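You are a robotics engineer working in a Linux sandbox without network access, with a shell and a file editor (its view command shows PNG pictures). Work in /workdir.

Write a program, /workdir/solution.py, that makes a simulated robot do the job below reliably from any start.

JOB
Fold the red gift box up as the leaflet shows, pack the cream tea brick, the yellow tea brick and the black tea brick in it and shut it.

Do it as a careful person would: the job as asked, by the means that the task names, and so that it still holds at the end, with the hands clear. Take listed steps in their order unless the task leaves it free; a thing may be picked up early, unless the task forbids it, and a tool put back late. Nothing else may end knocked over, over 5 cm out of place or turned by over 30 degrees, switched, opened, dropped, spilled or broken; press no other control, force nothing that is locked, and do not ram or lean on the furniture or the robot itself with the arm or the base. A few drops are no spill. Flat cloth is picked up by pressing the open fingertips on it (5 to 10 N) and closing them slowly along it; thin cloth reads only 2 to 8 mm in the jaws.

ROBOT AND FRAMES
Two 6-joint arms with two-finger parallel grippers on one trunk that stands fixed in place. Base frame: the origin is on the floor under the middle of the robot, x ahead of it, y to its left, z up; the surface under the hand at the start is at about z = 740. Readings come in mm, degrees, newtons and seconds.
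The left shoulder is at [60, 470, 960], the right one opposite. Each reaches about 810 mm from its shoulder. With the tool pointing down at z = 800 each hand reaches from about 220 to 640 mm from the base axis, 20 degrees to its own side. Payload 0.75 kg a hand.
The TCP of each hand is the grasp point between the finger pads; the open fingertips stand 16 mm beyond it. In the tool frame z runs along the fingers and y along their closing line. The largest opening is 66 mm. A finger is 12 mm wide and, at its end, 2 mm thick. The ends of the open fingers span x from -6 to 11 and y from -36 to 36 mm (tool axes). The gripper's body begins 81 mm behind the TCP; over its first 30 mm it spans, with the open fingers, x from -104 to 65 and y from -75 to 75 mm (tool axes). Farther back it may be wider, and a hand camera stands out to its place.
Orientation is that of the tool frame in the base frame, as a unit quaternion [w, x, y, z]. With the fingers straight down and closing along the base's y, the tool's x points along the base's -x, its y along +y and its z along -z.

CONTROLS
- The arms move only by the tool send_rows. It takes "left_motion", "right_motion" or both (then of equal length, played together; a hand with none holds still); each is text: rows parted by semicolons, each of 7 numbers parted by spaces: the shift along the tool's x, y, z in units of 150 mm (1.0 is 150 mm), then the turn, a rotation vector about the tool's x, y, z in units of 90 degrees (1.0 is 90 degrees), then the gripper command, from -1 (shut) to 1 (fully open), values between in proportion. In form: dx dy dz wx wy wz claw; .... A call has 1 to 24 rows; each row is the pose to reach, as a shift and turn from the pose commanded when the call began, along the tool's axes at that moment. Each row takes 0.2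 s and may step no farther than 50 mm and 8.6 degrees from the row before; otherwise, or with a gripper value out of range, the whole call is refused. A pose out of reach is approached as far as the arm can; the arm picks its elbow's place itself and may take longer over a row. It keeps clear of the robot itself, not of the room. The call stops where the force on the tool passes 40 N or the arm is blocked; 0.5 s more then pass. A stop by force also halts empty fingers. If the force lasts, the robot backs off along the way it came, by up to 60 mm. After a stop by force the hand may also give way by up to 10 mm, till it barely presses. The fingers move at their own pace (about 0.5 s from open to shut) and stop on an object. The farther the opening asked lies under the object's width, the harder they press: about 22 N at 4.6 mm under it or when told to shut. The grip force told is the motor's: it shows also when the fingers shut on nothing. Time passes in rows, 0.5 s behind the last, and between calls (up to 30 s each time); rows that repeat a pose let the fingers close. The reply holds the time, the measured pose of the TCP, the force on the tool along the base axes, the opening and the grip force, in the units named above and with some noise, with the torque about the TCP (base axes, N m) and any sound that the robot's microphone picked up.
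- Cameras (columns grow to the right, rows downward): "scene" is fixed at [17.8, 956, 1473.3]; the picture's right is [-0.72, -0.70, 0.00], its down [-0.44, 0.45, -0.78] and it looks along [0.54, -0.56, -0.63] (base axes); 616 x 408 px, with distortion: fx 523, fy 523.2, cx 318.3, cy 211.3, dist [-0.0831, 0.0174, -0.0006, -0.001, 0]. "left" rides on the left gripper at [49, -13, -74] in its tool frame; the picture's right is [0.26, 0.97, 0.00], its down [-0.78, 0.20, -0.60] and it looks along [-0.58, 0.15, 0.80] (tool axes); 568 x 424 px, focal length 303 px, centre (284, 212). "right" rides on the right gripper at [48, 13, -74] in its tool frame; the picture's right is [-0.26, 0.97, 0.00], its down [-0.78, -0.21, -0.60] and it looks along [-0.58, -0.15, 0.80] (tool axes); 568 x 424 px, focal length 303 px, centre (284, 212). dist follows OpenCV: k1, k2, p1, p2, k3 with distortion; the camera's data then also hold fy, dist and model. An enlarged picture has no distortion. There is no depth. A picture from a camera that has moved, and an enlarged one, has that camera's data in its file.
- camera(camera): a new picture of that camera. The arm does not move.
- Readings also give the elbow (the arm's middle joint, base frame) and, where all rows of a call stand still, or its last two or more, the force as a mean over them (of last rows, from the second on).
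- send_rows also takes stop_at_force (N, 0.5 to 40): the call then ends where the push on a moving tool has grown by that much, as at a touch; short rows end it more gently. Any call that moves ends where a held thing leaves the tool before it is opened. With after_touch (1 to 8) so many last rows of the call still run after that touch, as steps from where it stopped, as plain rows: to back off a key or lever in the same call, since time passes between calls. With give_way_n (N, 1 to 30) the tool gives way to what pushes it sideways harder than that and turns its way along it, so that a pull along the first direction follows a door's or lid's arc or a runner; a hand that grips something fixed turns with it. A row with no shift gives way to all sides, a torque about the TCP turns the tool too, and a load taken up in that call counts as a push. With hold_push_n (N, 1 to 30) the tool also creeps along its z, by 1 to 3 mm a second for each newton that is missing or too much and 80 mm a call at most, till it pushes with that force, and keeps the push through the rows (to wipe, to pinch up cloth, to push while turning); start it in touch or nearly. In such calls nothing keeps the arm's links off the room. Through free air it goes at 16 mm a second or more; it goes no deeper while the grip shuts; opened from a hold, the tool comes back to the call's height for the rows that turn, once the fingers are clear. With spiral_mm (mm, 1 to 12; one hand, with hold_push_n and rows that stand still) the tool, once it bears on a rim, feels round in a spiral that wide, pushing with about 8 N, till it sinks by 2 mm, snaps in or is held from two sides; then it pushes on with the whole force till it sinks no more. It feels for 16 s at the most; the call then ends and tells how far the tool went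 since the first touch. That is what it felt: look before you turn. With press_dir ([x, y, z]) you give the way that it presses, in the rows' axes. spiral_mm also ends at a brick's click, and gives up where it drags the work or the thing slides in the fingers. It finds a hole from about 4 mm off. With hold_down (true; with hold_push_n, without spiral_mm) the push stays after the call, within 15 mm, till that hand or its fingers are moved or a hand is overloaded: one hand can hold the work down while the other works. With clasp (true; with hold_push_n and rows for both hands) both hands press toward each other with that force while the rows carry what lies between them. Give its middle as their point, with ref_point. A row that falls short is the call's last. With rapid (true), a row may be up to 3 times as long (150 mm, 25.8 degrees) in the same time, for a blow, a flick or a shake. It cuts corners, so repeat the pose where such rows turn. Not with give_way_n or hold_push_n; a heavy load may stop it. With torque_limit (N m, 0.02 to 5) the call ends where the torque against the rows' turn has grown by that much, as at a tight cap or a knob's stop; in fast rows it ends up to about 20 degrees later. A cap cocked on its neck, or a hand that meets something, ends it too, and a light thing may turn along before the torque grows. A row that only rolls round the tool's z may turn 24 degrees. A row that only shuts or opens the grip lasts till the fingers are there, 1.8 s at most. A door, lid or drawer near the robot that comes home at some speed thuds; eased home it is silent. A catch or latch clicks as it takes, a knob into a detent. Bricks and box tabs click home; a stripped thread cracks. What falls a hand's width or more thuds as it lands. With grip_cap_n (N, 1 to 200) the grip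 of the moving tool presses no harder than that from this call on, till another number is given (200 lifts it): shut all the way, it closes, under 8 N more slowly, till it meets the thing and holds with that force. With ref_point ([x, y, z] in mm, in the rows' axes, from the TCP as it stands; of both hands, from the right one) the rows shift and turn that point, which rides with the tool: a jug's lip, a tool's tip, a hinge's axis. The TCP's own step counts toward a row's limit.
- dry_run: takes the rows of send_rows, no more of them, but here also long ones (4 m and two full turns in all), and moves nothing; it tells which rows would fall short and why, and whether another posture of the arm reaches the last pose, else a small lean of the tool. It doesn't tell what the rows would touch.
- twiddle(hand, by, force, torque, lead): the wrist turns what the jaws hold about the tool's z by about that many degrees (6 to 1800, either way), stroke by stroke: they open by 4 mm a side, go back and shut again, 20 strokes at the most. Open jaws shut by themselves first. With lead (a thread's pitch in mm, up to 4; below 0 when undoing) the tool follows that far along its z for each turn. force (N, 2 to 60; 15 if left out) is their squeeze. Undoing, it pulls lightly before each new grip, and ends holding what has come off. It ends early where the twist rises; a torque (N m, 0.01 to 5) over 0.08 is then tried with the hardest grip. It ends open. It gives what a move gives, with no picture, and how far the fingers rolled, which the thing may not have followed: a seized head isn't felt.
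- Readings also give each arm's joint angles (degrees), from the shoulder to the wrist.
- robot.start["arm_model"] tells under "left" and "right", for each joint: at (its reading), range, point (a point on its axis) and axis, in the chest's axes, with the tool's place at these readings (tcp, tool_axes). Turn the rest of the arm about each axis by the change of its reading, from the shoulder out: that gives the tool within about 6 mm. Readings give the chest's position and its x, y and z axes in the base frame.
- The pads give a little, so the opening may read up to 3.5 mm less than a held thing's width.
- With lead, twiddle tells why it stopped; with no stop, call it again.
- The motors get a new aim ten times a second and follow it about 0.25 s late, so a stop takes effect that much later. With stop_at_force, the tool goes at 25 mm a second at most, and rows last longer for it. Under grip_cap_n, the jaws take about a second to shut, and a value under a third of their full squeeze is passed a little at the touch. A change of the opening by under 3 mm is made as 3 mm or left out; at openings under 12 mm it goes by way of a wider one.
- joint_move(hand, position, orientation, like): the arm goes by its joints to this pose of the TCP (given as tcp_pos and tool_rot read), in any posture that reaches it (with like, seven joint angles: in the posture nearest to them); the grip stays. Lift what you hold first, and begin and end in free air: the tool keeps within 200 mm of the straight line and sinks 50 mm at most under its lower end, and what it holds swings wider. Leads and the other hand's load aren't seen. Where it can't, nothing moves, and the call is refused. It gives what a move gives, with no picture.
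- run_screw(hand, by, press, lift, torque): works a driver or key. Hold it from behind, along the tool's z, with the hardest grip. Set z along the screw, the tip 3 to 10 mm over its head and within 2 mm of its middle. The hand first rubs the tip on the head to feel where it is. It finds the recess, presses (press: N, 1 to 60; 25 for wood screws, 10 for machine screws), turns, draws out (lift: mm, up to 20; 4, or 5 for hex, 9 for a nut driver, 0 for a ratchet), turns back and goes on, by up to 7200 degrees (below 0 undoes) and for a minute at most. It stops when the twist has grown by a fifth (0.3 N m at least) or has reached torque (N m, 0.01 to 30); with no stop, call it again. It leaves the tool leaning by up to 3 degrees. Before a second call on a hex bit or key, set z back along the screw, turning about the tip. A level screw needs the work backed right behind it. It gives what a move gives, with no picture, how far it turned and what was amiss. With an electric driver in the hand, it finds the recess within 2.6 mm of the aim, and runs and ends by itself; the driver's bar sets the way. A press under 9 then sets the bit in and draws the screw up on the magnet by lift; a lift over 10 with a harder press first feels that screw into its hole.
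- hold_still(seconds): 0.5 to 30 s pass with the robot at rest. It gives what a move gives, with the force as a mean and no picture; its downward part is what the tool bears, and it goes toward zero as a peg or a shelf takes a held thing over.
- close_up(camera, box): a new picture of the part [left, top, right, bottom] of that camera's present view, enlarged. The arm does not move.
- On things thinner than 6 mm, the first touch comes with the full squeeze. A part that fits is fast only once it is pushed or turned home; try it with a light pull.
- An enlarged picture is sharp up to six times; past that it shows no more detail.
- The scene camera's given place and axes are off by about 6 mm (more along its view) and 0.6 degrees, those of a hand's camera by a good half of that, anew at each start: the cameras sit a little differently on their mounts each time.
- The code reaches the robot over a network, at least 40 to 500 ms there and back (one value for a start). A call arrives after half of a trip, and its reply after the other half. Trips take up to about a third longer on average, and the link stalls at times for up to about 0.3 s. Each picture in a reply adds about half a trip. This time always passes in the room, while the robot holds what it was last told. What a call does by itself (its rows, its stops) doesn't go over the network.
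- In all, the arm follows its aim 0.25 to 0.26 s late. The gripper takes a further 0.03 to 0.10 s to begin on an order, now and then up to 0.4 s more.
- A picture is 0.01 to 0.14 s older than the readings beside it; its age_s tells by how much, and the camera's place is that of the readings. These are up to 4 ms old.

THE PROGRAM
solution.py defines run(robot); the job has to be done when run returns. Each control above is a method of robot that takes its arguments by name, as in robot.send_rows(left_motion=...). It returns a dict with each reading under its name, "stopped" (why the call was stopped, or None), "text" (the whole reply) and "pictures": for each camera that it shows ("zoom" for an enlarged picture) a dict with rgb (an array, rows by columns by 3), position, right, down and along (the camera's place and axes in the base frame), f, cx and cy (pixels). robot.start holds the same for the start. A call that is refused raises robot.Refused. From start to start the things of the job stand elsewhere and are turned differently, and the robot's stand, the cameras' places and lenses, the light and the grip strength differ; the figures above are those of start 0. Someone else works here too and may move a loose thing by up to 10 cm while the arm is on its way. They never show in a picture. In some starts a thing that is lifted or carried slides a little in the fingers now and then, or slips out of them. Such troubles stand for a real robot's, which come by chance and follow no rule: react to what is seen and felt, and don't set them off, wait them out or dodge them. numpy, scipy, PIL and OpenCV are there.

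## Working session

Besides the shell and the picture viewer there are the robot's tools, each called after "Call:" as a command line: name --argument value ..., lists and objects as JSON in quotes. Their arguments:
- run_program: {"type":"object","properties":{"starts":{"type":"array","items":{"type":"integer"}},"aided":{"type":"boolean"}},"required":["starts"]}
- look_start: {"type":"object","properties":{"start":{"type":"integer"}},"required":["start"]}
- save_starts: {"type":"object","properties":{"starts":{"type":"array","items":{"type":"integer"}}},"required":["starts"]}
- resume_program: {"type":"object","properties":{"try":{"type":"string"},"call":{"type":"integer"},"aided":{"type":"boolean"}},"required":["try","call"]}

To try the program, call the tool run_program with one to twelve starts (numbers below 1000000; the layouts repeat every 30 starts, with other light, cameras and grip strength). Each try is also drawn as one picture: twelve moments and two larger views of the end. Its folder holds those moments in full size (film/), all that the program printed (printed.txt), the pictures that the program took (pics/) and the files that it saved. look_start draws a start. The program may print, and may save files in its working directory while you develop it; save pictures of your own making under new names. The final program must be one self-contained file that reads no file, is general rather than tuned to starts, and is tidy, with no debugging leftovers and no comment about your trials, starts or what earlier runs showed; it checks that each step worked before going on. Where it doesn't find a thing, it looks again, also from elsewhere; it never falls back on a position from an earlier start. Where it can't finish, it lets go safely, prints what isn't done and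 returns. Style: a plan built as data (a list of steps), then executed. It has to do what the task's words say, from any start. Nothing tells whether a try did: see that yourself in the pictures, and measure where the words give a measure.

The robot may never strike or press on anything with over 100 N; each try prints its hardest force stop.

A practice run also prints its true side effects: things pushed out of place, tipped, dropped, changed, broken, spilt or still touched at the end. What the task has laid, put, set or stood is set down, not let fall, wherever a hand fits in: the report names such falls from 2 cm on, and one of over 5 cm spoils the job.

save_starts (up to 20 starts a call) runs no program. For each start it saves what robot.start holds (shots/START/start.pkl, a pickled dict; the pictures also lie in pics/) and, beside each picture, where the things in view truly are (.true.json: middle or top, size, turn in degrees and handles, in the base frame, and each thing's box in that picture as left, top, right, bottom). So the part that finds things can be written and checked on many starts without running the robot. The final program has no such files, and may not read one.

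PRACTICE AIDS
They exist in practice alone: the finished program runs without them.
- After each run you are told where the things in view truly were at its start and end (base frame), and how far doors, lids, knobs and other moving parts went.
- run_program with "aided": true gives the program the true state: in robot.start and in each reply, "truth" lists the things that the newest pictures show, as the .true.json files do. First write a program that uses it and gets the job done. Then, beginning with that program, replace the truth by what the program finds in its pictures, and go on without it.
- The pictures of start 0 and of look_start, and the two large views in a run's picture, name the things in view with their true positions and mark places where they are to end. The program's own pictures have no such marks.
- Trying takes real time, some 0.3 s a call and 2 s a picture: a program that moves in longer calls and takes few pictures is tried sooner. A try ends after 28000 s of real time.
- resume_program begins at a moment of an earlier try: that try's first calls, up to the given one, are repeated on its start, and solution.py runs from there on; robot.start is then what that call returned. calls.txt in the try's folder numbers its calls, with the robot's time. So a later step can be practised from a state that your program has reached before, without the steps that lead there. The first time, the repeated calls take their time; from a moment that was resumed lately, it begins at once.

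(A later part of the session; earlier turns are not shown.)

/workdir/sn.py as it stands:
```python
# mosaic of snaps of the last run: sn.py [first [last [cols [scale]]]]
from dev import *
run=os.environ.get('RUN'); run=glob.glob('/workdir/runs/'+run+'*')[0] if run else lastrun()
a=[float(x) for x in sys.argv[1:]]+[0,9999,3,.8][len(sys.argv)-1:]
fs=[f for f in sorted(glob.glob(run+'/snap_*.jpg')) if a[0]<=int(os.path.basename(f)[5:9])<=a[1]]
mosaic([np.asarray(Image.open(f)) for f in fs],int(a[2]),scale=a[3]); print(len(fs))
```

```bash
cd /workdir; cat src/n_exp.py
```

```text
def sync(rig):
    """belief <- truth"""
    r=rig.robot; b=r.truth['red gift box']; be=rig.belief
    be.set_box(flat(*b['centre'][:2],b['yaw']),1,1)
    for f,a in r.angles().items(): be.set_fold(f,a,1)
    return be.box
def posture(B,toward,lean,closing):
    """toward, closing in box frame"""
    d=B[:3,:3]@unit(np.r_[toward,0][:3]); z=rot(np.cross(UP,d),lean)@-UP
    return axes(z,B[:3,:3]@np.r_[closing,0][:3])
def flipbest(rig,h,R,p):
    return best(rig,h,pose(R,p-R@TIP))[:3,:3]
def at(R,p,point=TIP): return pose(R,p-R@point)
def finger(R,d,w):
    """tool point: inner tip edge of the finger that lies toward d"""
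    return TIP+[0,np.sign(R[:,1]@d)*w/2,0]
def travel(rig,h,T,opening=None,high=110):
    arm=rig.arms[h]; now=rig.belief.tool(h,arm.sent); z=rig.belief.table+high
    up=lambda A: lift(A,max(z-apply(A,TIP)[2],0))
    if apply(now,TIP)[2]<z-1: rig.go(h,up(now),speed=20)
    rig.swing(h,up(T),opening=opening); rig.go(h,T,speed=16)
def park(rig,h,high=110):
    s=1 if h=='left' else -1
    travel(rig,h,at(axes(-UP,[0,1,0]),np.array([330,s*330,rig.belief.table+max(high,200)])),high=high)
def hold(rig,h,spot,toward,lean=25,f=18,high=110,closing=None):
    B=rig.belief.box; p=apply(B,spot); R=flipbest(rig,h,posture(B,toward,lean,toward if closing is None else closing),p); T=at(R,p)
    travel(rig,h,lift(T,8),opening=0,high=high); rig.go(h,T,T,push=[-f/2*UP,-f*UP])
def unhold(rig,h,up=70):
    T=rig.belief.tool(h,rig.arms[h].sent); rig.go(h,pose(None,-up*T[:3,2])@T)
def pinch_ear(rig,h,s):
    B=rig.belief.box; u,v=s*B[:3,0],B[:3,1]; arm=rig.arms[h]
    inner=apply(B,(s*97,76,.5)); w=52; ax=np.cross(UP,u)
    T0=best(rig,h,hand_pose(inner+u*w/2,-UP,u)); T=about(inner,ax,2.5)@T0
    travel(rig,h,lift(T,6),opening=w); rig.go(h,T,push=-4*UP)
    rig.go(h,T,T,T,T,T,T,opening=0,push=-4*UP,cap=10)
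    T=lift(T0,-2.5); rig.go(h,T,push=-5*UP); st(rig,h,'pinched')
    return T
def rock_side(rig,h,s,T,a=45):
    B=rig.belief.box; ax=np.cross(UP,s*B[:3,0]); piv=apply(B,(s*101.5,80,-1))
    rig.go(h,*[about(piv,ax,-b)@T for b in np.arange(5,a+1,5)],push=-4*UP,cap=18,speed=10); st(rig,h,'rocked')
    P=about(piv,ax,-18)@T
    rig.go(h,*[about(piv,ax,-b)@T for b in np.arange(a,17,-5)],P,speed=14); rig.go(h,lift(P,2),lift(P,4),opening=46,cap=200); rig.go(h,pose(None,-40*P[:3,2])@P)
def sweep(rig,h,name,along,top,r,lean=35,w=30,k=.22,start=None,back=True,side_lean=0):
    be=rig.belief; P=PANELS[name]; F=be.box@panel_poses(be.angles)[P.parent]; arm=rig.arms[h]
    out=be.box[:3,:3]@P.out; piv=apply(F,P.pivot+along*P.axis); ax=F[:3,:3]@P.axis
    R=flipbest(rig,h,posture(be.box,P.out,lean,P.out),piv+r*out); pt=finger(R,out,w)
    def arc(a):
        M=rot(ax,a); p=piv+M@(r*out-MID*UP); p[2]=max(p[2],be.table+1.5); return at(R,p,pt)
    a0=be.angles[name] if start is None else start
    T=arc(0); far=pose(None,(P.length-r+10)*out)@T
    travel(rig,h,far,opening=w); rig.go(h,T,speed=6)
    s=np.arange(5,top+.1,5.)
    f=rig.force_through(h,[arc(a) for a in s],[rot(ax,a)@UP*k*44.5/r*max(min(a-a0,13+.42*(a-13)),0) for a in s],every=6,speed=8); st(rig,h,'top %s'%f)
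    if back:
        s=np.arange(top,.58*(top-13)-12,-10)
        rig.go(h,*[arc(a) for a in s],push=[f*max(1-3*j/len(s),0) for j in range(len(s))],speed=12); rig.go(h,pose(None,20*out+50*UP)@arc(s[-1]),speed=16); st(rig,h,'rest')
def start_lift(rig,h,edge,out,path,G,lean=7,closing_lean=0,ft=4,steps=1):
    """edge, out in box frame; path: list of (inward, up)"""
    be=rig.belief; B=be.box; arm=rig.arms[h]; o=B[:3,:3]@np.r_[out,0]; p=apply(B,(*edge,0))
    R=flipbest(rig,h,posture(B,out,lean,out),p); pt=finger(R,o,66)
    T=at(R,p+4*o,pt); travel(rig,h,lift(T,7),opening=66); rig.go(h,T,T,push=[-4*UP,-9*UP])
    dz=(apply(arm.tool,pt)-p)[2]; T=lift(T,dz); st(rig,h,'down %.1f'%dz)
    rig.go(h,T,T,T,T,T,opening=0,push=-9*UP-G*.7*o,cap=G); st(rig,h,'closed')
    for part in np.array_split(np.array(path),steps):
        rig.go(h,*[pose(None,-a*o+b*UP)@T for a,b in part],push=[-G*o+UP*ft*min(b/15,1) for a,b in part],speed=6); st(rig,h,'lifted')
    P=be.tool(h,arm.sent); rig.go(h,pose(None,8*o)@P,pose(None,12*o+10*UP)@P,opening=[66,66],cap=200); st(rig,h,'released')
def side_path(top): return [(44.5*(1-np.cos(a)),44.5*np.sin(a)) for a in np.radians(np.arange(2.5,top+1,2.5))]
def duo(rig,h,poses,pushes,o=None,N=22,share=.6,opening=None,**opt):
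    """one row per pose; holder o counters the horizontal push"""
    pushes=np.broadcast_to(pushes,(len(poses),3))
    tr={h:rig.track(h,poses,opening=opening,push=pushes,speed=999)}
    if o:
        H=rig.belief.tool(o,rig.arms[o].sent); c=-share*pushes*[1,1,0]
        c*=np.minimum(1,.35*N/(np.linalg.norm(c,axis=1,keepdims=True)+1e-9))
        tr[o]=rig.track(o,[H]*len(poses),push=c-N*UP,speed=999)
    return rig.play(tr,**opt)
def pry(rig,h,o,edge,out,path,F=14,lean=20,steps=1,N=22,w=66,closing=None):
    """edge, out in box frame; path: list of (inward, up, direction of push in deg below horizontal, f across)"""
    be=rig.belief; arm=rig.arms[h]
    T=hover(rig,h,bpose(rig,h,out,lean,out,np.r_[edge,0]+3*np.r_[out,0],w,out),w); B=be.box; d=B[:3,:3]@np.r_[out,0]; p=apply(B,(*edge,0))
    R=T[:3,:3]; pt=finger(R,d,w); rig.go(h,lift(T,6)); duo(rig,h,[T,T],[-4*UP,-9*UP],o,N)
    dz=(apply(arm.tool,pt)-p)[2]; T=at(R,p+dz*UP,pt); st(rig,h,'down %.1f'%dz)
    duo(rig,h,[T]*4,[-9*UP-F*s*d for s in(.3,.6,1,1.2)],o,N); st(rig,h,'pushed')
    for part in np.array_split(np.array(path),steps):
        duo(rig,h,[pose(None,-a*d+b*UP)@T for a,b,_,_ in part],[rot(np.cross(d,UP),t)@(-F*d+f*UP) for _,_,t,f in part],o,N); st(rig,h,'lifted')
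    P=be.tool(h,arm.sent); duo(rig,h,[pose(None,s*d)@P for s in (4,10,18)],np.zeros(3),o,N); st(rig,h,'released')
def arc_path(L,top,k=.22,step=4): return [(L*(1-np.cos(np.radians(a))),L*np.sin(np.radians(a)),a,k*min(a,13+.42*(a-13))) for a in np.arange(0,top+1,step)]
def look(rig,h,show=False):
    be=rig.belief; v=rig.view(h); before=apply(inv(be.box),rig.arms[h].tip)
    for k in be.at[h+' joints']: be.P[k,k]+=.1**2
    met,tried=be.see_box([v],(20,14,9,6,4,3))
    if show: overlay(rig,v)
    print('   look',h,int(met.sum()),int(tried.sum()),'shift',apply(inv(be.box),rig.arms[h].tip)-before)
def hover(rig,h,Tb,opening,up=18,high=110,show=False,back=(0,0,0)):
    """Tb in the box frame; returns the world pose after a look"""
    be=rig.belief; T=be.box@pose(None,up*UP+back)@Tb
    travel(rig,h,T,opening=opening,high=high); look(rig,h,show)
    return be.box@Tb
def bpose(rig,h,toward,lean,closing,p,w=0,fing=None):
    B=rig.belief.box; R=flipbest(rig,h,posture(B,toward,lean,closing),apply(B,p)); R=B[:3,:3].T@R
    return at(R,np.array(p,float),TIP if fing is None else finger(R,np.r_[fing,0][:3],w))
def crack(rig,h,s,f=20,cap=9,a=17):
    be=rig.belief; w=64
    Tb=about((s*87,0,3),(0,s,0),2.7)@bpose(rig,h,(s,0),0,(s,0),(s*87,0,2),w,(-s,0))
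    T=hover(rig,h,Tb,w); B=be.box; inner=apply(B,(s*87,0,3)); u=s*B[:3,0]
    rig.go(h,lift(T,5)); rig.go(h,T,T,push=[-f/2*UP,-f*.8*UP]); rig.go(h,T,T,T,T,T,opening=0,push=-f*.8*UP,cap=cap); st(rig,h,'closed')
    P=about(inner,np.cross(UP,u),-a)@T
    rig.go(h,P,push=-f*UP-4*u,speed=10); st(rig,h,'rocked')
    P=lift(P,3); rig.go(h,P,P,P,opening=66,cap=200); rig.go(h,pose(None,-20*P[:3,2]+30*UP)@P); st(rig,h,'rest')
def ear_pose(be,name,a,r=27,depth=17,side=None):
    P=PANELS[name]; up=PANELS[P.parent].out; z=-up; x=P.out*EARFLIP[0]
    R=np.column_stack([x,np.cross(z,x),z]); p=P.pivot+r*P.out+(19.8-depth)*up
    an=dict(be.angles); an[name]=a
    if side is not None: an[P.parent]=side
    return panel_poses(an)[name]@at(R,p)
def turn_ear(rig,h,name,top,k=3.3):
    be=rig.belief; a0=be.angles[name]; P=PANELS[name]
    o=rig.arms[other(h)]
    def score(f):
        EARFLIP[0]=f; Ts=[be.box@ear_pose(be,name,a) for a in (0,30,60,90,120,150)]; q=[rig.arms[h].chain.inverse(T) for T in Ts]
        room=min(r for _,r in q)-100*(abs(q[0][0][5]-q[-1][0][5])>180); gap=min(hand_gap(T,10,o.tool,0) for T in Ts); print(f,room,gap); return min(room*4,gap)
    EARFLIP[0]=max((1,-1),key=score)
    print(name,'room',[round(rig.arms[h].chain.inverse(be.box@ear_pose(be,name,a))[1]) for a in (0,50,100,150)],[round(rig.arms[h].chain.inverse(be.box@ear_pose(be,name,a))[0][5]) for a in (0,50,100,150)])
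    hover(rig,h,ear_pose(be,name,a0),26,up=32,show=True)
    B=be.box; T=B@ear_pose(be,name,a0); rig.go(h,T); rig.go(h,T,T,opening=0,cap=200); st(rig,h,'pinched')
    rig.go(h,*[B@ear_pose(be,name,a) for a in np.arange(a0,top,7)],B@ear_pose(be,name,top),speed=30); st(rig,h,'top')
    rig.go(h,*[B@ear_pose(be,name,a) for a in np.linspace(top,top-62,9)],speed=30); st(rig,h,'back')
    T=B@ear_pose(be,name,top-62); rig.go(h,T,T,opening=22); rig.go(h,pose(None,-40*T[:3,2])@T); st(rig,h,'rest')
from scipy.spatial import ConvexHull
def planes_of(h): return np.unique(ConvexHull(h).equations.round(4),axis=0)
def cloud_of(h,step=18):
    H=ConvexHull(h); E={tuple(sorted((a,b))) for s in H.simplices for a in s for b in s if a!=b}
    return np.vstack([np.linspace(h[a],h[b],int(np.linalg.norm(h[a]-h[b])/step)+2) for a,b in E])
_hc={}
def hand_model(w):
    w=round(w)
    if w not in _hc:
        hs=[finger_hull(1,w),finger_hull(-1,w)]+HAND_BLOCKS
        _hc[w]=([planes_of(h) for h in hs],np.unique(np.vstack([cloud_of(h) for h in hs]).round(0),axis=0))
    return _hc[w]
def dist_pts(T,w,pts,parts=slice(None)):
    q=apply(inv(T),pts); return min((q@P[:,:3].T+P[:,3]).max(1).min() for P in hand_model(w)[0][parts])
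def hand_gap(A,wa,B,wb): return min(dist_pts(A,wa,apply(B,hand_model(wb)[1])),dist_pts(B,wb,apply(A,hand_model(wa)[1])))
def panel_cloud(P,step=6):
    o=P.outline; e=np.vstack([np.linspace(o[k],o[(k+1)%len(o)],int(np.linalg.norm(o[k]-o[(k+1)%len(o)])/3)+2) for k in range(len(o))])
    g=np.stack(np.meshgrid(np.arange(o[:,0].min(),o[:,0].max(),step),np.arange(o[:,1].min(),o[:,1].max(),step)),-1).reshape(-1,2)
    g=np.vstack([e,g[inside_outline(o,g)]]); return np.c_[g,np.full(len(g),MID)]
CLOUD={n:panel_cloud(P) for n,P in PANELS.items()}
def box_gaps(Tb,w,angles,below=12):
    ps=panel_poses(angles); g={n:dist_pts(Tb,w,apply(ps[n],c))-MID for n,c in CLOUD.items()}
    g['table']=apply(Tb,np.vstack(HAND_BLOCKS))[:,2].min()
    return {n:round(v) for n,v in g.items() if v<below}
def other(h): return 'left' if h=='right' else 'right'
EARFLIP=[1]
def wall_pose(be,name,along=0,depth=20,a=None,flip=1):
    P=PANELS[name]; z=-P.out; x=P.axis*flip; R=np.column_stack([x,np.cross(z,x),z]); p=P.pivot+along*P.axis+(P.length-depth)*P.out
    an=dict(be.angles)
    if a is not None: an[name]=a
    return panel_poses(an)[name]@at(R,p)
def carry_box(rig,h,name,G,along=0):
    be=rig.belief; ch=rig.arms[h].chain
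    def score(f):
        q=[ch.inverse(blend(be.box,G,s)@wall_pose(be,name,along,flip=f)) for s in np.linspace(0,1,6)]
        return min(r for _,r in q)-100*(abs(q[0][0][5]-q[-1][0][5])>180)
    f=max((1,-1),key=score); Tb=wall_pose(be,name,along,flip=f); print('carry',score(f))
    T=hover(rig,h,Tb,26,up=32); rig.go(h,T); rig.go(h,T,T,opening=0,cap=200); B=be.box
    rig.go(h,*[lift(blend(B,G,s)@Tb,2) for s in np.linspace(0,1,12)],speed=16); T=G@Tb; rig.go(h,T,push=-2*UP)
    be.set_box(G,2,2); rig.go(h,T,T,opening=22); rig.go(h,pose(None,-40*T[:3,2])@T)
def chain_path(top,step=.35):
    out=[]
    for f in np.arange(0,top,step):
        an={'front':5.6*f,'top':2.9*f,'inner':2.5*f}; p=apply(panel_poses(an)['inner'],(0,-156.8,0))
        out.append((p[1]+156.8,p[2],8*f,min(f,3)))
    return out
def tip_box(rig,h,name,along,crease,a=28,pre=12):
    be=rig.belief; ch=rig.arms[h].chain; C=PANELS[crease]
    def T0(f):
        T=wall_pose(be,name,along,flip=f,depth=18); return about(apply(T,TIP),C.axis,pre)@T
    def score(f):
        q=[ch.inverse(be.box@about(C.pivot,C.axis,-s)@T0(f)) for s in (0,a)]
        o=rig.arms[other(h)]
        return min(min(r for _,r in q)*4,min(hand_gap(be.box@about(C.pivot,C.axis,-s)@T0(f),5,o.tool,0) for s in (0,a)))
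    f=max((1,-1),key=score); Tb=T0(f); print('tip',score(f))
    T=hover(rig,h,Tb,26,up=32); rig.go(h,T); rig.go(h,T,T,opening=0,cap=200); B=be.box
    rig.go(h,B@about(C.pivot,C.axis,-a/2)@Tb,B@about(C.pivot,C.axis,-a)@Tb,push=[2*UP,4*UP]); st(rig,h,'tipped'); snap(rig,'tipped',(0,-40,20),200)
    rig.go(h,B@about(C.pivot,C.axis,-a/2)@Tb,T); rig.go(h,T,T,opening=22); rig.go(h,pose(None,-40*T[:3,2])@T); st(rig,h,'rest')
BOXES=np.array([[(b.min(0)+b.max(0))/2,(b.max(0)-b.min(0))/2] for b in HAND_BLOCKS])
def sdf_hand(q,w):
    """q (...,3) in the tool frame"""
    d=np.abs(q[...,None,:]-BOXES[:,0])-BOXES[:,1]; body=(np.linalg.norm(np.maximum(d,0),axis=-1)+np.minimum(d.max(-1),0)).min(-1)
    up=np.clip(16-q[...,2],0,97); y=np.abs(q[...,1])-w/2
    f=np.stack([np.maximum(-1.7-np.minimum(.35*up,26)-q[...,0],q[...,0]-8.1-np.minimum(.21*up,19))*.95,np.maximum(.09*up-y,(y-2-np.minimum(.43*up,26))*.92),np.maximum(q[...,2]-16,-81-q[...,2])],-1)
    return np.minimum(body,np.linalg.norm(np.maximum(f,0),axis=-1)+np.minimum(f.max(-1),0))
_cc={}
def coarse(w):
    w=round(w/4)*4
    if w not in _cc: _cc[w]=np.unique((np.vstack([cloud_of(h,30) for h in [finger_hull(1,w),finger_hull(-1,w)]+HAND_BLOCKS])/6).round(0),axis=0)*6
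    return _cc[w]
def box_cloud(angles,skip=(),step=3):
    ps=panel_poses(angles); return np.vstack([apply(ps[n],c[::step]) for n,c in CLOUD.items() if n not in skip])
def hold_pose(spot,az,lean,roll):
    """box frame; the hand leans toward azimuth az; roll 0: it closes along the lean"""
    d=np.array([np.cos(np.radians(az)),np.sin(np.radians(az)),0]); R=rot(np.cross(UP,d),lean)@axes(-UP,rot(UP,roll)@d)
    return at(R,np.array(spot,float))
def find_hold(ch,B,spots,work,clouds,azs=range(0,360,20),leans=(15,25,35,42),verbose=True):
    """work: [(box-frame pose, opening)] of the other hand; clouds: box points to keep clear of"""
    W=np.vstack([apply(T,coarse(w)) for T,w in work]); W=np.unique((W/8).round(),axis=0)*8; out=[]; hard=np.vstack(HAND_BLOCKS)
    for spot in spots:
        for az in azs:
            for lean in leans:
                for roll in range(0,360,45):
                    T=hold_pose(spot,az,lean,roll); room=ch.inverse(B@T)[1]
                    if room<6: continue
                    low=apply(T,hard)[:,2].min()
                    if low<22: continue
                    Ti=inv(T); g=sdf_hand(apply(Ti,W),0).min(); b=sdf_hand(apply(Ti,clouds),0).min() if g>0 else 0
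                    out.append((min(g,45)+min(b,14)*2.5+min(room,20)*.7-lean*.25+min(low,35)*.3,spot,az,lean,roll,round(g),round(b),round(room),round(low)))
    out.sort(key=lambda x:-x[0])
    if verbose: print('hold',out[0][1:])
    return out
def hold2(rig,h,spot,az,lean,roll,f=22,high=110):
    T=rig.belief.box@hold_pose(spot,az,lean,roll); travel(rig,h,lift(T,8),opening=0,high=high); rig.go(h,T,T,push=[-f/2*UP,-f*UP])
def two_tips(u,o,i,flip):
    """box-frame pose and opening with the outer fingertip at (v,z)=o and the inner one at i"""
    d=np.r_[0,np.subtract(i,o)]; y=unit(d); z=np.cross([-1,0,0],y); R=axes(z,y*flip)
    return at(R,np.r_[u,np.add(o,i)/2]),np.linalg.norm(d)
def crimp_path(u,flip,r=27):
    lean=np.radians(40); wide=62*np.array([np.cos(lean),np.sin(lean)]); out=[]
    def outer(a,r): p=apply(panel_poses({'front':a})['front'],(0,-61.5-r,0)); return np.array([p[1],max(p[2],1.5)])
    raise_=[(outer(a,43),outer(a,43)+wide) for a in np.arange(0,90.1,6)]
    def inner(top,inn): return apply(panel_poses({'front':90,'top':top,'inner':inn})['inner'],(0,-113.3-r,0))[1:]
    crimp=[]
    for top,inn,zo in ((0,55,43),(0,70,43),(0,85,43),(0,100,41),(0,115,38),(0,130,34),(0,142,31),(10,142,28),(25,137,25),(45,127,23),(62,118,23)):
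        i=inner(top,inn); crimp.append((np.array([-63,min(zo,i[1])]),i))
    return [two_tips(u,o,i,flip) for o,i in raise_],[two_tips(u,o,i,flip) for o,i in crimp]
def sweep_poses(angles,name,along,r,lean,w,flip,turn=0):
    P=PANELS[name]; F=panel_poses(angles)[P.parent]; piv=apply(F,P.pivot+along*P.axis); ax=F[:3,:3]@P.axis; out=F[:3,:3]@P.out; n=F[:3,2]
    R=posture(np.eye(4),rot(UP,turn)@P.out,lean,P.out*flip); pt=finger(R,P.out,w)
    def arc(a,dr=0):
        p=piv+rot(ax,a)@((r+dr)*out-MID*n); p[2]=max(p[2],1.5); return at(R,p,pt)
    return arc,(lambda a: rot(ax,a)@n)
def pick_flip(rig,h,f):
    """f(flip) -> box-frame poses"""
    B=rig.belief.box; ch=rig.arms[h].chain
    return max((1,-1),key=lambda s: min(min(ch.inverse(B@T)[1] for T in f(s)),20)-abs(ch.inverse(B@f(s)[0])[0][5])/20)
def sweep2(rig,h,name,top,r,along=0,lean=35,w=20,M=250,holder=None,back=True,begin=0):
    be=rig.belief; P=PANELS[name]; a0=be.angles[name]; an=dict(be.angles)
    flip=pick_flip(rig,h,lambda s:[sweep_poses(an,name,along,r,lean,w,s)[0](a) for a in (0,top)])
    arc,nrm=sweep_poses(an,name,along,r,lean,w,flip)
    if holder:
        o=other(h); spots,f=holder
        c=find_hold(rig.arms[o].chain,be.box,spots,[(arc(a),w) for a in np.linspace(begin,top,6)],box_cloud(an,('floor','front','back','lid')))[0]
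        hold2(rig,o,*c[1:5],f=f)
    T=hover(rig,h,arc(begin,P.length-r+9),w); B=be.box; rig.go(h,T); rig.go(h,B@arc(begin),speed=6); st(rig,h,'under')
    s=np.r_[np.arange(begin+5,top,5.),top]
    f=rig.force_through(h,[B@arc(a) for a in s],[B[:3,:3]@nrm(a)*M/r*np.clip((a-a0)/(13+.7*a0),0,1) for a in s],every=6,speed=8); st(rig,h,'top %s'%f)
    if back:
        s=np.arange(top,.58*(top-13)-12,-10)
        rig.go(h,*[B@arc(a) for a in s],push=[f*max(1-2*j/len(s),0) for j in range(len(s))],speed=12); rig.go(h,B@pose(None,20*P.out+40*UP)@arc(s[-1]),speed=16); st(rig,h,'rest')
def tip2(rig,h,name,along,presses,pre=12):
    be=rig.belief; ch=rig.arms[h].chain; o=other(h); first=True
    C=PANELS[presses[0][0]]
    def T0(f):
        T=wall_pose(be,name,along,flip=f,depth=18); return about(apply(T,TIP),C.axis,pre)@T
    f=pick_flip(rig,h,lambda f:[T0(f),about(C.pivot,C.axis,-30)@T0(f)]); Tb=T0(f)
    T=hover(rig,h,Tb,26,up=32); rig.go(h,T); rig.go(h,T,T,opening=0,cap=200); B=be.box
    for crease,a,spot,az in presses:
        C=PANELS[crease]; M=lambda s: about(C.pivot,C.axis,-a*s)
        c=find_hold(rig.arms[o].chain,B,[spot],[(M(s)@Tb,4) for s in (0,.5,1)],np.vstack([apply(M(s),box_cloud(be.angles,('front','top','inner') if az<0 else ('back','lid','flap'))) for s in (0,1)]),azs=[az-30,az,az+30])[0]
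        hold2(rig,o,*c[1:5],f=18,high=110 if first else 12); first=False
        rig.go(h,B@M(.5)@Tb,B@M(1)@Tb,push=[2*UP,3*UP]); st(rig,h,'tipped')
        rig.go(h,B@M(.5)@Tb,T); unhold(rig,o,14)
    unhold(rig,o,50); rig.go(h,T,T,opening=22); rig.go(h,pose(None,-40*T[:3,2])@T); st(rig,h,'rest')
def kw(a): return float(np.interp(a,[30,80],[40,16]))
def kink_poses(along,flip,r=34,lean=38):
    R=posture(np.eye(4),(0,-1),lean,(0,flip))
    def arc(a,dr=0):
        pt=finger(R,np.array([0,-1.,0]),kw(a))
        top=a/2 if a<26 else min(a-13,47) if a<60 else 47+(a-60)*.42
        M=panel_poses({'top':top,'inner':a-top})['inner']; p=apply(M,(along,-113.3-r-dr,0)); p[2]=max(p[2],1.5); return at(R,p,pt),M[:3,2]
    return arc
def kink(rig,h,top=128,along=22,at_v=-89):
    be=rig.belief; o=other(h); w=40; an=dict(be.angles)
    flip=pick_flip(rig,h,lambda s:[kink_poses(along,s)(a)[0] for a in (0,top)]); arc=kink_poses(along,flip)
    T=hover(rig,h,arc(0,22)[0],w); B=be.box; rig.go(h,T); rig.go(h,B@arc(0,1)[0],speed=6); st(rig,h,'under')
    c=find_hold(rig.arms[o].chain,B,[(u,at_v,1) for u in (-25,-10)],[(arc(a)[0],kw(a)) for a in np.linspace(0,top,6)],box_cloud(dict(an,front=0,top=.58*top,inner=.42*top),('floor','front','top','back','lid')),azs=range(60,150,15),leans=(35,42,48))[0]
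    hold2(rig,o,*c[1:5],f=23); st(rig,h,'held')
    s=np.r_[np.arange(5,top,5.),top]
    for part in np.array_split(s,4):
        duo(rig,h,[B@arc(a)[0] for a in part],[B[:3,:3]@arc(a)[1]*(6+a/25) for a in part],o,25,opening=[kw(a) for a in part]); st(rig,h,part[-1]); st(rig,o)
    snap(rig,'kinked',(0,-90,20),110)
    s=np.arange(top,45,-10); duo(rig,h,[B@arc(a)[0] for a in s],np.zeros(3),o,20,opening=[kw(a) for a in s]); rig.go(h,B@pose(None,(0,-25,20))@arc(s[-1])[0]); unhold(rig,o,30); st(rig,h,'rest')
def crimp_path(u,flip,top0,inn0,r=27):
    lean=np.radians(40); wide=62*np.array([np.cos(lean),np.sin(lean)])
    def outer(a,r): p=apply(panel_poses({'front':a})['front'],(0,-61.5-r,0)); return np.array([p[1],max(p[2],1.5)])
    raise_=[(outer(a,42),outer(a,42)+wide) for a in np.arange(0,90.1,6)]
    crimp=[]
    for total in np.r_[np.arange(top0+inn0-6,175,9),180]:
        s=(total-top0-inn0)/(180-top0-inn0); top=top0+(72-top0)*s
        i=apply(panel_poses({'front':90,'top':top,'inner':total-top})['inner'],(0,-113.3-r,0))[1:]
        crimp.append((np.array([-63,np.interp(total,[100,150,180],[43,31,i[1]])]),i))
    return [two_tips(u,o,i,flip) for o,i in raise_],[two_tips(u,o,i,flip) for o,i in crimp]
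def crimp(rig,h):
    be=rig.belief; o=other(h); an=dict(be.angles); t0,i0=an['top'],an['inner']
    flip=pick_flip(rig,h,lambda s:[T for p in crimp_path(0,s,t0,i0) for T,w in p[::3]]); a,c=crimp_path(0,flip,t0,i0)
    print([(round(np.degrees(np.arccos(-T[2,2]))),round(w),round(rig.arms[h].chain.inverse(be.box@T)[1])) for T,w in c])
    k=find_hold(rig.arms[o].chain,be.box,[(uu,v,1) for uu in (-40,0,40) for v in (15,30)],(a+c)[::2],box_cloud(an,('floor',)),azs=range(60,181,20))[0]
    hold2(rig,o,*k[1:5],f=24)
    T=hover(rig,h,pose(None,(0,-28,0))@a[0][0],62); B=be.box; v=B[:3,1]; rig.go(h,T); rig.go(h,B@a[0][0],speed=6); st(rig,h,'under')
    duo(rig,h,[B@T for T,w in a[1:]],[rot(B[:3,0],-6*j)@UP*(4+j*.25) for j in range(1,len(a))],o,24); st(rig,h,'raised'); snap(rig,'raised',(0,-60,20),110)
    rig.go(h,B@c[0][0],opening=c[0][1],push=7*v); st(rig,h,'over'); save(rig,'over')
    for part in np.array_split(np.arange(1,len(c)),4):
        duo(rig,h,[B@c[j][0] for j in part],[7*v-6*UP for j in part],o,24,opening=[c[j][1] for j in part]); st(rig,h,'crimp')
    T=B@c[-1][0]; rig.go(h,T,T,opening=0,push=3*v); st(rig,h,'shut'); snap(rig,'shut',(0,-60,20),110); save(rig,'shut')
```

```bash
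cd /workdir; cat runs/033_start12/printed.txt | cut -c1-220; python3 sn.py 0 9999 3 .7; cat dev.py
```

```text
[216 360s] pre box [410, 60, 741] 0 tilt 0 rs=80 rfe=76 rbe=76 ls=78 lfe=76 lbe=77
   look left 61 97 shift [-0.3 -1.7  0.4]
hold ((20, -76, 1), -90, 25, 180, 48, 12, 19, 57)
  tipped l [-103.8    8.4   74.7] [-105.5    8.6   74.3] w 1.8 F [-5. 15. -1.] g 33.0 | [412, 57] t32 front=32 rs=81 rfe=76 rbe=76 ls=77 lfe=76 lbe=77
  rest l [-105.1   43.6   68.6] [-126.5   42.6   64.2] w 21.9 F [ 5. -8. -5.] g 0.1 | [411, 65] t0 front=7
[233 388s] started box [411, 65, 742] 3 tilt 0 front=7 rs=80 rfe=75 ls=77 lfe=76 lbe=77
checkpoint started call 233
   look right 57 84 shift [ 2.4 -1.4 -1.4]
  under r [  21.5 -116.9   24.8] [  21.6 -148.3    0.2] w 39.9 F [-10.  -8.   6.] g 0.1 | [411, 65] t0 
hold ((-25, -89, 1), 90, 42, 0, 16, 4, 20, 23)
  held r [  22.  -115.2   24.9] [  22.3 -146.8    0.2] w 40.2 F [-5. -4.  3.] g 0.6 | [411, 65] t4 front=4 top=8 inner=7
  35.0 r [  21.5 -110.5   44.3] [  21.5 -140.4   20.7] w 38.1 F [ -1.  -2. -12.] g 1.8 | [411, 65] t4 top=26 inner=14
   l [-24.1 -88.5   2.6] [-24.1 -88.5   2.6] w 0.0 F [-10.  14.  29.] g 26.0 | [411, 65] t4 
  70.0 r [  20.9 -107.2   49.6] [  20.9 -124.    36.5] w 21.3 F [-10. -12.  -0.] g 2.4 | [411, 65] t4 top=57
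   l [-23.9 -88.9   2.5] [-23.9 -88.9   2.5] w 0.0 F [-3.  7. 28.] g 26.0 | [411, 65] t4 
  100.0 r [ 20.5 -90.6  50.9] [  20.6 -103.6   40.7] w 16.5 F [-11. -12.   4.] g 1.4 | [411, 65] t4 top=89 inner=11
   l [-23.6 -89.1   2.6] [-23.6 -89.1   2.6] w 0.0 F [-7. 11. 28.] g 25.8 | [411, 65] t4 
  128.0 r [ 18.6 -74.8  42.3] [ 18.7 -87.6  32.4] w 16.2 F [ -8. -11.   8.] g 0.0 | [411, 65] t4 top=116 inner=10 lfe=77
   l [-23.6 -89.2   2.5] [-23.6 -89.2   2.5] w 0.0 F [-6. 12. 28.] g 25.8 | [411, 65] t4 
[248 412s] kinked box [411, 65, 745] 3 tilt 4 front=3 top=115 inner=10 back=0 rs=80 rfe=76 rbe=76 ls=77 lfe=77 lbe=77
  rest r [  22.1 -134.8   69.3] [  22.4 -159.3   50. ] w 31.2 F [10.  7. -7.] g 0.1 | [412, 66] t0 front=8 top=59 inner=1
[252 417s] kink box [412, 66, 742] 2 tilt 0 front=7 top=58 inner=1 rs=80 rfe=76 rbe=76 ls=77 lfe=76 lbe=76
carry 29.01506044461501
   look left 43 64 shift [ 0.3 -0.4 -0.3]
[263 433s] moved box [404, 28, 742] 1 tilt 0 front=10 top=59 inner=1 rs=80 rfe=76 rbe=76 ls=77 lfe=76 lbe=76
checkpoint kinked call 263
[(40, 37, 28), (34, 37, 30), (27, 37, 28), (20, 36, 26), (13, 35, 23), (6, 35, 19), (2, 34, 16), (1, 32, 13), (4, 30, 10), (7, 28, 7), (10, 25, 3), (13, 22, -3), (14, 18, -7), (11, 14, 4), (0, 9, 15)]
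hold ((40, 30, 1), 80, 25, 90, -4, 0, 21, 40)
   look right 57 99 shift [-0.1  0.2  0.7]
  under r [ -1.1 -56.4  41. ] [  -0.7 -104.     1.1] w 62.1 F [-8. -8.  5.] g 0.1 | [407, 28] t0 front=11 rs=88 rbe=66
  raised r [ -1.2 -16.   81.8] [ -0.9 -64.   41.4] w 62.7 F [-10. -14.   2.] g 2.3 | [407, 28] t0 front=88 top=53 rs=78 rfe=98 rbe=64 ls=75 lfe=101
[276 456s] raised box [407, 28, 741] 1 tilt 0 front=88 top=52 inner=1 rs=78 rfe=98 rbe=64 ls=74 lfe=101 lbe=76
  over r [ -0.7 -32.1  66.5] [ -0.5 -60.8  41.8] w 37.8 F [6. 1. 3.] g 1.5 | [407, 28] t0 front=93 rfe=105 lfe=109
checkpoint over call 277
  crimp r [ -1.6 -29.4  51.6] [ -1.5 -62.7  43.7] w 34.2 F [-14. -20.  10.] g 0.1 | [407, 28] t0 front=92 top=73 inner=9 rs=85 rfe=109 ls=84 lfe=113
  crimp r [ -1.5 -27.7  43.5] [ -1.3 -60.9  45.6] w 33.3 F [-14. -21.  13.] g 8.1 | [407, 28] t0 top=86 rs=91 rfe=111 ls=91
  crimp r [  0.  -33.3  43.6] [  0.1 -54.8  47.6] w 21.9 F [ -8. -12.  15.] g 0.0 | [407, 28] t0 front=90 top=91 inner=7 rfe=109 lfe=110
Traceback (most recent call last):
  File "solution.py", line 1148, in run
    crimp(rig,'right')
    ~~~~~^^^^^^^^^^^^^
  File "solution.py", line 1138, in crimp
    duo(rig,h,[B@c[j][0] for j in part],[7*v-6*UP for j in part],o,24,opening=[c[j][1] for j in part]); st(rig,h,'crimp')
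    ~~~^^^^^^^^^^^^^^^^^^^^^^^^^^^^^^^^^^^^^^^^^^^^^^^^^^^^^^^^^^^^^^^^^^^^^^^^^^^^^^^^^^^^^^^^^^^^^^^
  File "solution.py", line 896, in duo
    tr={h:rig.track(h,poses,opening=opening,push=pushes,speed=999)}
          ~~~~~~~~~^^^^^^^^^^^^^^^^^^^^^^^^^^^^^^^^^^^^^^^^^^^^^^^
  File "solution.py", line 692, in track
    readings += [arm.reading_for(T) for T in part]
                 ~~~~~~~~~~~~~~~^^^
  File "solution.py", line 612, in reading_for
    raise Trouble(f"the {self.hand} hand does not reach {np.round(T[:3, 3])}")
<run_path>.Trouble: the right hand does not reach [408. -22. 781.]
6
# offline helpers
import json,pickle,glob,os,sys
from PIL import Image
for f in sorted(glob.glob('/workdir/src/[a-m]_*.py')): exec(open(f).read())
def loadpic(path):
    j=json.load(open(path+'.json')); j['rgb']=np.asarray(Image.open(path+'.png').convert('RGB')); return j
def lastrun(): return sorted(glob.glob('/workdir/runs/*'))[-1]
def mosaic(ims,cols,out='/workdir/tmp/a.png',scale=1):
    h=max(i.shape[0] for i in ims); w=max(i.shape[1] for i in ims)
    W=np.zeros((h*((len(ims)+cols-1)//cols),w*cols,3),'uint8')
    for k,i in enumerate(ims):
        if i.ndim==2: i=np.dstack([i]*3)
        W[h*(k//cols):h*(k//cols)+i.shape[0],w*(k%cols):w*(k%cols)+i.shape[1]]=i
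    if scale!=1: W=cv2.resize(W,None,fx=scale,fy=scale,interpolation=cv2.INTER_AREA if scale<1 else cv2.INTER_CUBIC)
    Image.fromarray(W).save(out)
np.set_printoptions(precision=2,suppress=True,linewidth=170)
```

View /workdir/tmp/a.png

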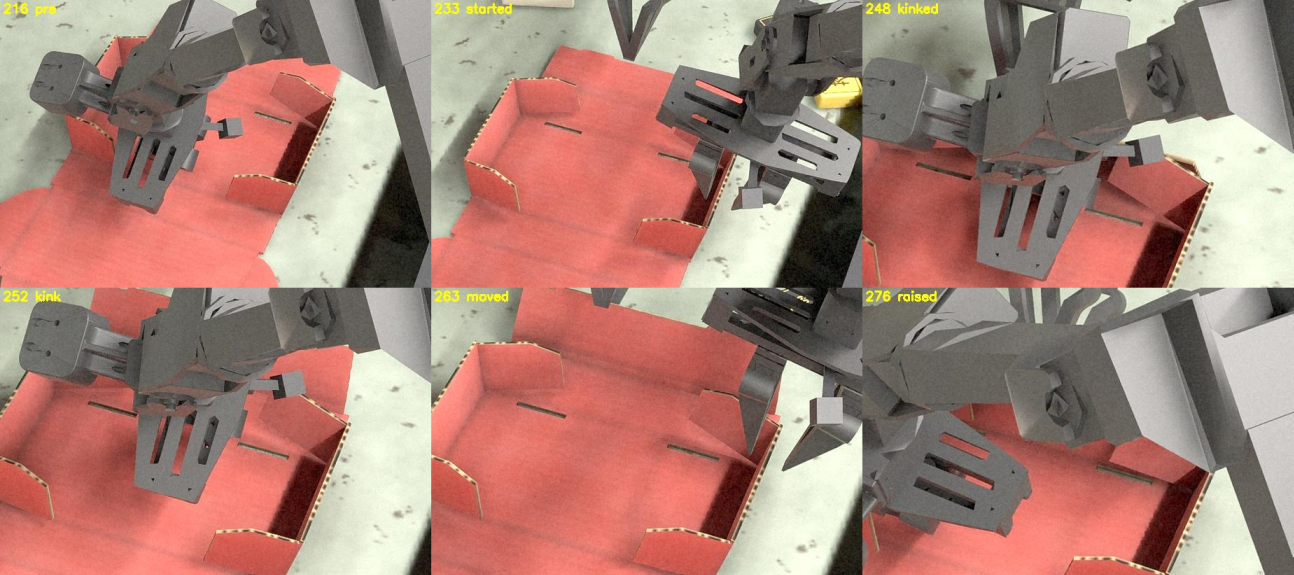

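```bash
cd /workdir; ls runs/025_start12 runs/027_start12 | head -60 | tr '\n' ' '; for r in 025 027 028; do echo == $r; cut -c1-200 runs/${r}_start12/printed.txt | head -40; done
```

```text
runs/025_start12: calls.txt ck_126.pkl film film.png pics printed.txt snap_0054.jpg snap_0066.jpg snap_0073.jpg snap_0089.jpg snap_0103.jpg snap_0110.jpg snap_0126.jpg solution.py  runs/027_start12: calls.txt ck_193.pkl film film.png pics printed.txt snap_0127.jpg snap_0135.jpg snap_0139l.jpg snap_0147.jpg snap_0151l.jpg snap_0159.jpg snap_0168.jpg snap_0172r.jpg snap_0180.jpg snap_0184r.jpg snap_0192.jpg solution.py == 025
[54 93s] pre box [404, -8, 742] -88 tilt 0 
   look right 137 137 shift [-4.5  0.9  0.3]
   closed right tips [87.4 -2.1  2.3] [147.9  -2.   -0.6] w 60.6 F [-7.  -5.4 20. ] grip 6.8 | t0 
   rocked right tips [87.7 -2.6  2.6] [145.   -2.5  17.1] w 59.1 F [ -9.8 -12.4  19.8] grip 6.3 | t0 rs=23.2
   rest right tips [80.9 -2.  53.3] [144.8  -1.9  69.9] w 66.0 F [-1.5 -2.4 -6.6] grip 0.0 | t0 rs=4.8
[66 112s] cracked box [404, -8, 742] -88 tilt 0 rs=4
[73 124s] hold box [405, -9, 741] -88 tilt 0 rs=4
   top [ 9.9 12.  -4.5] right tips [49.2  1.8 41.8] [74.2  1.8 24.1] w 30.6 F [ -8.6 -10.9   5.8] grip 2.3 | t0 rs=143.6 rfe=-22.6 rbe=-22.5
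   rest right tips [109.1  -1.2 100.3] [133.7  -1.1  83. ] w 30.0 F [ 6.3  4.5 -5.2] grip 0.1 | t0 rs=81.1 rfe=-8.5 rbe=-8.5
[89 146s] swept box [405, -6, 741] -87 tilt 0 rs=81 rfe=-8 rbe=-8
   look left 132 132 shift [-3.  -2.5  0.6]
   closed left tips [-146.6   -0.5   -0.1] [-88.2  -0.9   2.8] w 58.5 F [-7.7  7.7 19.7] grip 5.8 | t0 rs=81.0 rfe=-8.5 rbe=-8.5
   rocked left tips [-143.7   -0.3   16.8] [-88.1  -0.8   3.3] w 57.3 F [-6.7  9.  16.9] grip 5.9 | t0 rs=81.0 rfe=-8.5 rbe=-8.5 ls=21.9
   rest left tips [-145.5   -0.5   69.9] [-81.6  -0.4  53.7] w 66.0 F [ 0.4  0.2 -6.1] grip 0.0 | t0 rs=81.0 rfe=-8.5 rbe=-8.5 ls=4.2
[103 168s] cracked box [405, -5, 742] -88 tilt 0 rs=81 rfe=-8 rbe=-8 ls=4
[110 179s] hold box [406, -5, 741] -88 tilt 0 rs=81 rfe=-8 rbe=-8 ls=4
   top [  8.  -14.1  -1.3] left tips [-76.6  -1.2  20.2] [-51.3  -1.   37.9] w 30.9 F [-7.3 11.9  2.5] grip 3.7 | t0 rs=80.9 rfe=-8.5 rbe=-8.5 ls=142.2 lfe=-17.6 lbe=-17.5
   rest left tips [-134.9    0.2   84. ] [-110.4    0.2  101.2] w 30.0 F [ 8.1 -7.1 -6.2] grip 0.0 | t0 rs=80.9 rfe=-8.5 rbe=-8.5 ls=79.7 lfe=-4.0 lbe=-4.0
[126 202s] swept box [406, -7, 742] -88 tilt 0 rs=80 rbe=-8 ls=79 lfe=-4 lbe=-4
checkpoint sides call 126
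== 027
[127 202s] pre box [406, -7, 742] -88 tilt 0 rs=80 rfe=-8 rbe=-8 ls=79 lfe=-4 lbe=-4
[135 211s] hold box [407, -6, 741] -88 tilt 0 rs=80 rfe=-8 rbe=-8 ls=79 lfe=-4 lbe=-4
1 -90.927847299002 44.16711857151502
-1 29.816707289722707 12.845394172648298
left front ear room [30, 34, 34, 33] [-132, -81, -32, 14]
   look left 39 50 shift [-0.6 -2.2 -1.2]
   pinched left tips [-106.9  -85.1   26.1] [-108.6  -84.9   25.7] w 1.8 F [ 2.1 -2.8  6. ] grip 33.1 | t0 rs=80.9 rfe=-8.5 ls=78.7 lfe=-4.5 lbe=-4.0
   top left tips [-92.5 -36.1  28.5] [-91.  -37.   28.8] w 1.8 F [  9.6 -10.   -4.2] grip 32.9 | t0 rs=80.9 rfe=-8.5 ls=78.2 lfe=146.6 lbe=-4.0
   back left tips [-79.9 -58.7  30.9] [-79.9 -60.5  30.9] w 1.8 F [  8.3 -10.2  -5.1] grip 33.2 | t0 rs=80.9 rfe=-8.5 ls=79.4 lfe=87.8 lbe=-4.0
   rest left tips [-87.2 -48.3  70.4] [-87.9 -70.2  70.2] w 21.9 F [ 6.4 -8.  -5.3] grip 0.0 | t0 rs=80.9 rfe=-8.5 ls=79.3 lfe=76.6 lbe=-4.0
[147 236s]  front ear box [407, -5, 741] -88 tilt 0 rs=80 rfe=-8 rbe=-8 ls=79 lfe=76 lbe=-4
1 -98.79512344855095 45.70153418816096
-1 18.766807294824993 14.217931667594371
left back ear room [20, 19, 22, 26] [34, -12, -61, -111]
   look left 50 54 shift [-1.4 -0.8  0.6]
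   pinched left tips [-108.    85.3   26.7] [-106.2   85.4   27. ] w 1.8 F [-15.2  10.7   1.1] grip 33.5 | t0 rs=80.9 rfe=-8.5 rbe=-8.5 ls=79.4 lfe=76.6 lbe=-3.5
   top left tips [-91.2  35.9  30.5] [-92.7  34.9  30.2] w 1.8 F [ 11.7 -11.2  -4.5] grip 32.7 | t0 rs=80.9 rfe=-8.5 rbe=-8.5 ls=79.5 lfe=76.6 lbe=148.1
   back left tips [-79.9  60.1  32.7] [-79.8  58.3  32.7] w 1.8 F [-13.1  11.6   4.5] grip 33.3 | t0 rs=80.9 rfe=-8.5 rbe=-8.5 ls=78.7 lfe=76.6 lbe=88.4
   rest left tips [-87.7  70.2  70.3] [-87.   48.3  70.5] w 21.9 F [11.1 -9.4 -4.6] grip 0.1 | t0 rs=80.9 rfe=-8.5 rbe=-8.5 ls=78.7 lfe=76.6 lbe=77.1
[159 257s]  back ear box [407, -5, 741] -88 tilt 0 rs=80 rfe=-8 rbe=-8 ls=78 lfe=76 lbe=77
[168 272s] hold box [406, -8, 741] -88 tilt 0 rs=80 rfe=-8 rbe=-8 ls=78 lfe=76 lbe=77
1 -96.33206428948017 43.526568192492235
-1 30.709854611962484 10.26718789247002
right front ear room [31, 34, 34, 34] [-139, -87, -38, 9]
   look right 52 55 shift [-1.4 -1.9 -0.5]
   pinched right tips [110.2 -85.6  25.2] [108.5 -85.8  25.4] w 1.8 F [2.9 0.2 9.9] grip 33.2 | t0 rs=81.4 rfe=-8.1 rbe=-8.5 ls=78.7 lfe=76.6 lbe=77.0
   top right tips [ 90.3 -36.2  28.1] [ 91.8 -35.2  27.8] w 1.8 F [6.  6.3 3.7] grip 32.9 | t0 rs=81.2 rfe=145.9 rbe=-8.5 ls=78.7 lfe=76.6 lbe=77.0
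   back right tips [ 79.  -61.   30.4] [ 78.9 -59.2  30.4] w 1.8 F [ 9.8  9.5 -6.2] grip 32.7 | t0 rs=80.9 rfe=87.7 rbe=-8.5 ls=78.7 lfe=76.6 lbe=77.0
   rest right tips [ 85.7 -71.4  69.1] [ 84.9 -49.5  69.1] w 21.9 F [ 3.1  4.7 -5.5] grip 0.1 | t0 rs=81.0 rfe=76.5 rbe=-8.5 ls=78.7 lfe=76.6 lbe=77.0
[180 298s]  front ear box [406, -9, 741] -88 tilt 0 rs=81 rfe=76 rbe=-8 ls=78 lfe=76 lbe=77
1 -102.6121688091616 44.08725846261427
-1 17.60998070881398 9.565117670152631
right back ear room [19, 18, 21, 26] [31, -16, -65, -115]
   look right 60 63 shift [-2.2 -0.2  0.8]
   pinched right tips [108.1  83.9  25.3] [109.8  83.7  25. ] w 1.8 F [-0.8 -0.6  6.8] grip 32.8 | t0 rs=81.4 rfe=76.5 rbe=-7.8 ls=78.7 lfe=76.6 lbe=77.0
   top right tips [92.9 36.1 28.7] [91.2 37.2 29. ] w 2.1 F [16.3 14.6 -6.3] grip 32.8 | t0 rs=78.5 rfe=76.5 rbe=145.4 ls=78.7 lfe=76.6 lbe=77.0
   back right tips [80.4 56.9 30. ] [80.4 58.7 30. ] w 1.8 F [-16.3 -15.1   3.6] grip 33.3 | t0 rs=80.9 rfe=76.5 rbe=88.1 ls=78.7 lfe=76.6 lbe=77.0
   rest right tips [85.5 45.5 67.8] [86.2 67.4 67.3] w 21.9 F [ 2.4  2.4 -6.7] grip 0.0 | t0 rs=80.9 rfe=76.5 rbe=76.3 ls=78.7 lfe=76.6 lbe=77.0
[192 320s]  back ear box [406, -10, 741] -88 tilt 0 rs=80 rfe=76 rbe=76 ls=78 lfe=76 lbe=77
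checkpoint ears call 193
== 028
[194 322s] pre box [404, -7, 742] -88 tilt 0 rs=80 rfe=76 rbe=76 ls=78 lfe=76 lbe=77
carry 26.255398948784567
   look left 47 71 shift [ 0.4 -2.8 -0.4]
[210 352s] L2 box [410, 60, 742] 0 tilt 0 rfe=76 rbe=76 ls=78 lfe=76 lbe=77
[215 360s] hold box [410, 60, 741] 0 tilt 0 rs=80 rfe=76 rbe=76 ls=78 lfe=76 lbe=77
checkpoint L2 call 215
   look right 57 66 shift [ 0.2 -0.4  0.2]
   down -0.2 right tips [ -3.4 -94.8  10.8] [  -2.6 -159.6   -0.2] w 65.7 F [-0.4  0.4 14.8] grip 0.0 | t0 lid=0.2 rs=80.8 rfe=76.4 rbe=76.2 rw=0.4 ls=78.2 lfe=76.5 lbe=77.0
   pushed right tips [ -2.1 -93.   10.7] [  -2.3 -158.1   -0.1] w 66.0 F [ -8.1 -14.8  14.2] grip 0.6 | t0 lid=0.2 rs=80.8 rfe=76.4 rbe=76.2 rw=0.4 ls=78.2 lfe=76.5 lbe=77.0
   lifted right tips [ -1.8 -90.7  27.4] [  -1.9 -155.8   16.6] w 66.0 F [-3.1 -7.7 -7.5] grip 0.7 | t0 front=6.3 top=3.8 inner=3.2 lid=0.2 rs=80.8 rfe=76.4 rbe=76.2 rw=0.4 ls=78.2 lfe=76.5 lbe=77.0
   lifted right tips [ -2.3 -81.6  50.5] [  -2.4 -146.7   39.5] w 66.0 F [ 0.  -1.5 -6.7] grip 0.0 | t0 front=0.3 lid=0.2 rs=80.8 rfe=76.4 rbe=76.2 rw=0.4 ls=78.2 lfe=76.5 lbe=77.0
   lifted right tips [ -6.  -66.1  67.3] [  -5.5 -131.    55.3] w 66.0 F [-10.1 -12.7   0.8] grip 0.1 | t0 front=0.4 lid=0.2 rs=80.8 rfe=76.4 rbe=76.2 rw=0.4 ls=78.2 lfe=76.5 lbe=77.0
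   lifted right tips [ -7.4 -53.8  76.6] [  -6.7 -118.8   65.2] w 66.0 F [-11.5 -14.1  -0.6] grip 0.1 | t0 front=0.4 lid=0.2 rs=80.8 rfe=76.4 rbe=76.2 rw=0.4 ls=78.2 lfe=76.5 lbe=77.0
   released right tips [ -1.1 -75.5  80.9] [  -0.8 -140.5   69.5] w 66.0 F [12.8 14.6 -3. ] grip 0.0 | t0 front=0.4 lid=0.2 rs=80.8 rfe=76.4 rbe=76.2 rw=0.4 ls=78.2 lfe=76.5 lbe=77.0
[227 376s] started box [411, 59, 741] 0 tilt 0 rs=80 rfe=76 rbe=76 ls=78 lfe=76 lbe=77
checkpoint pried call 227
```

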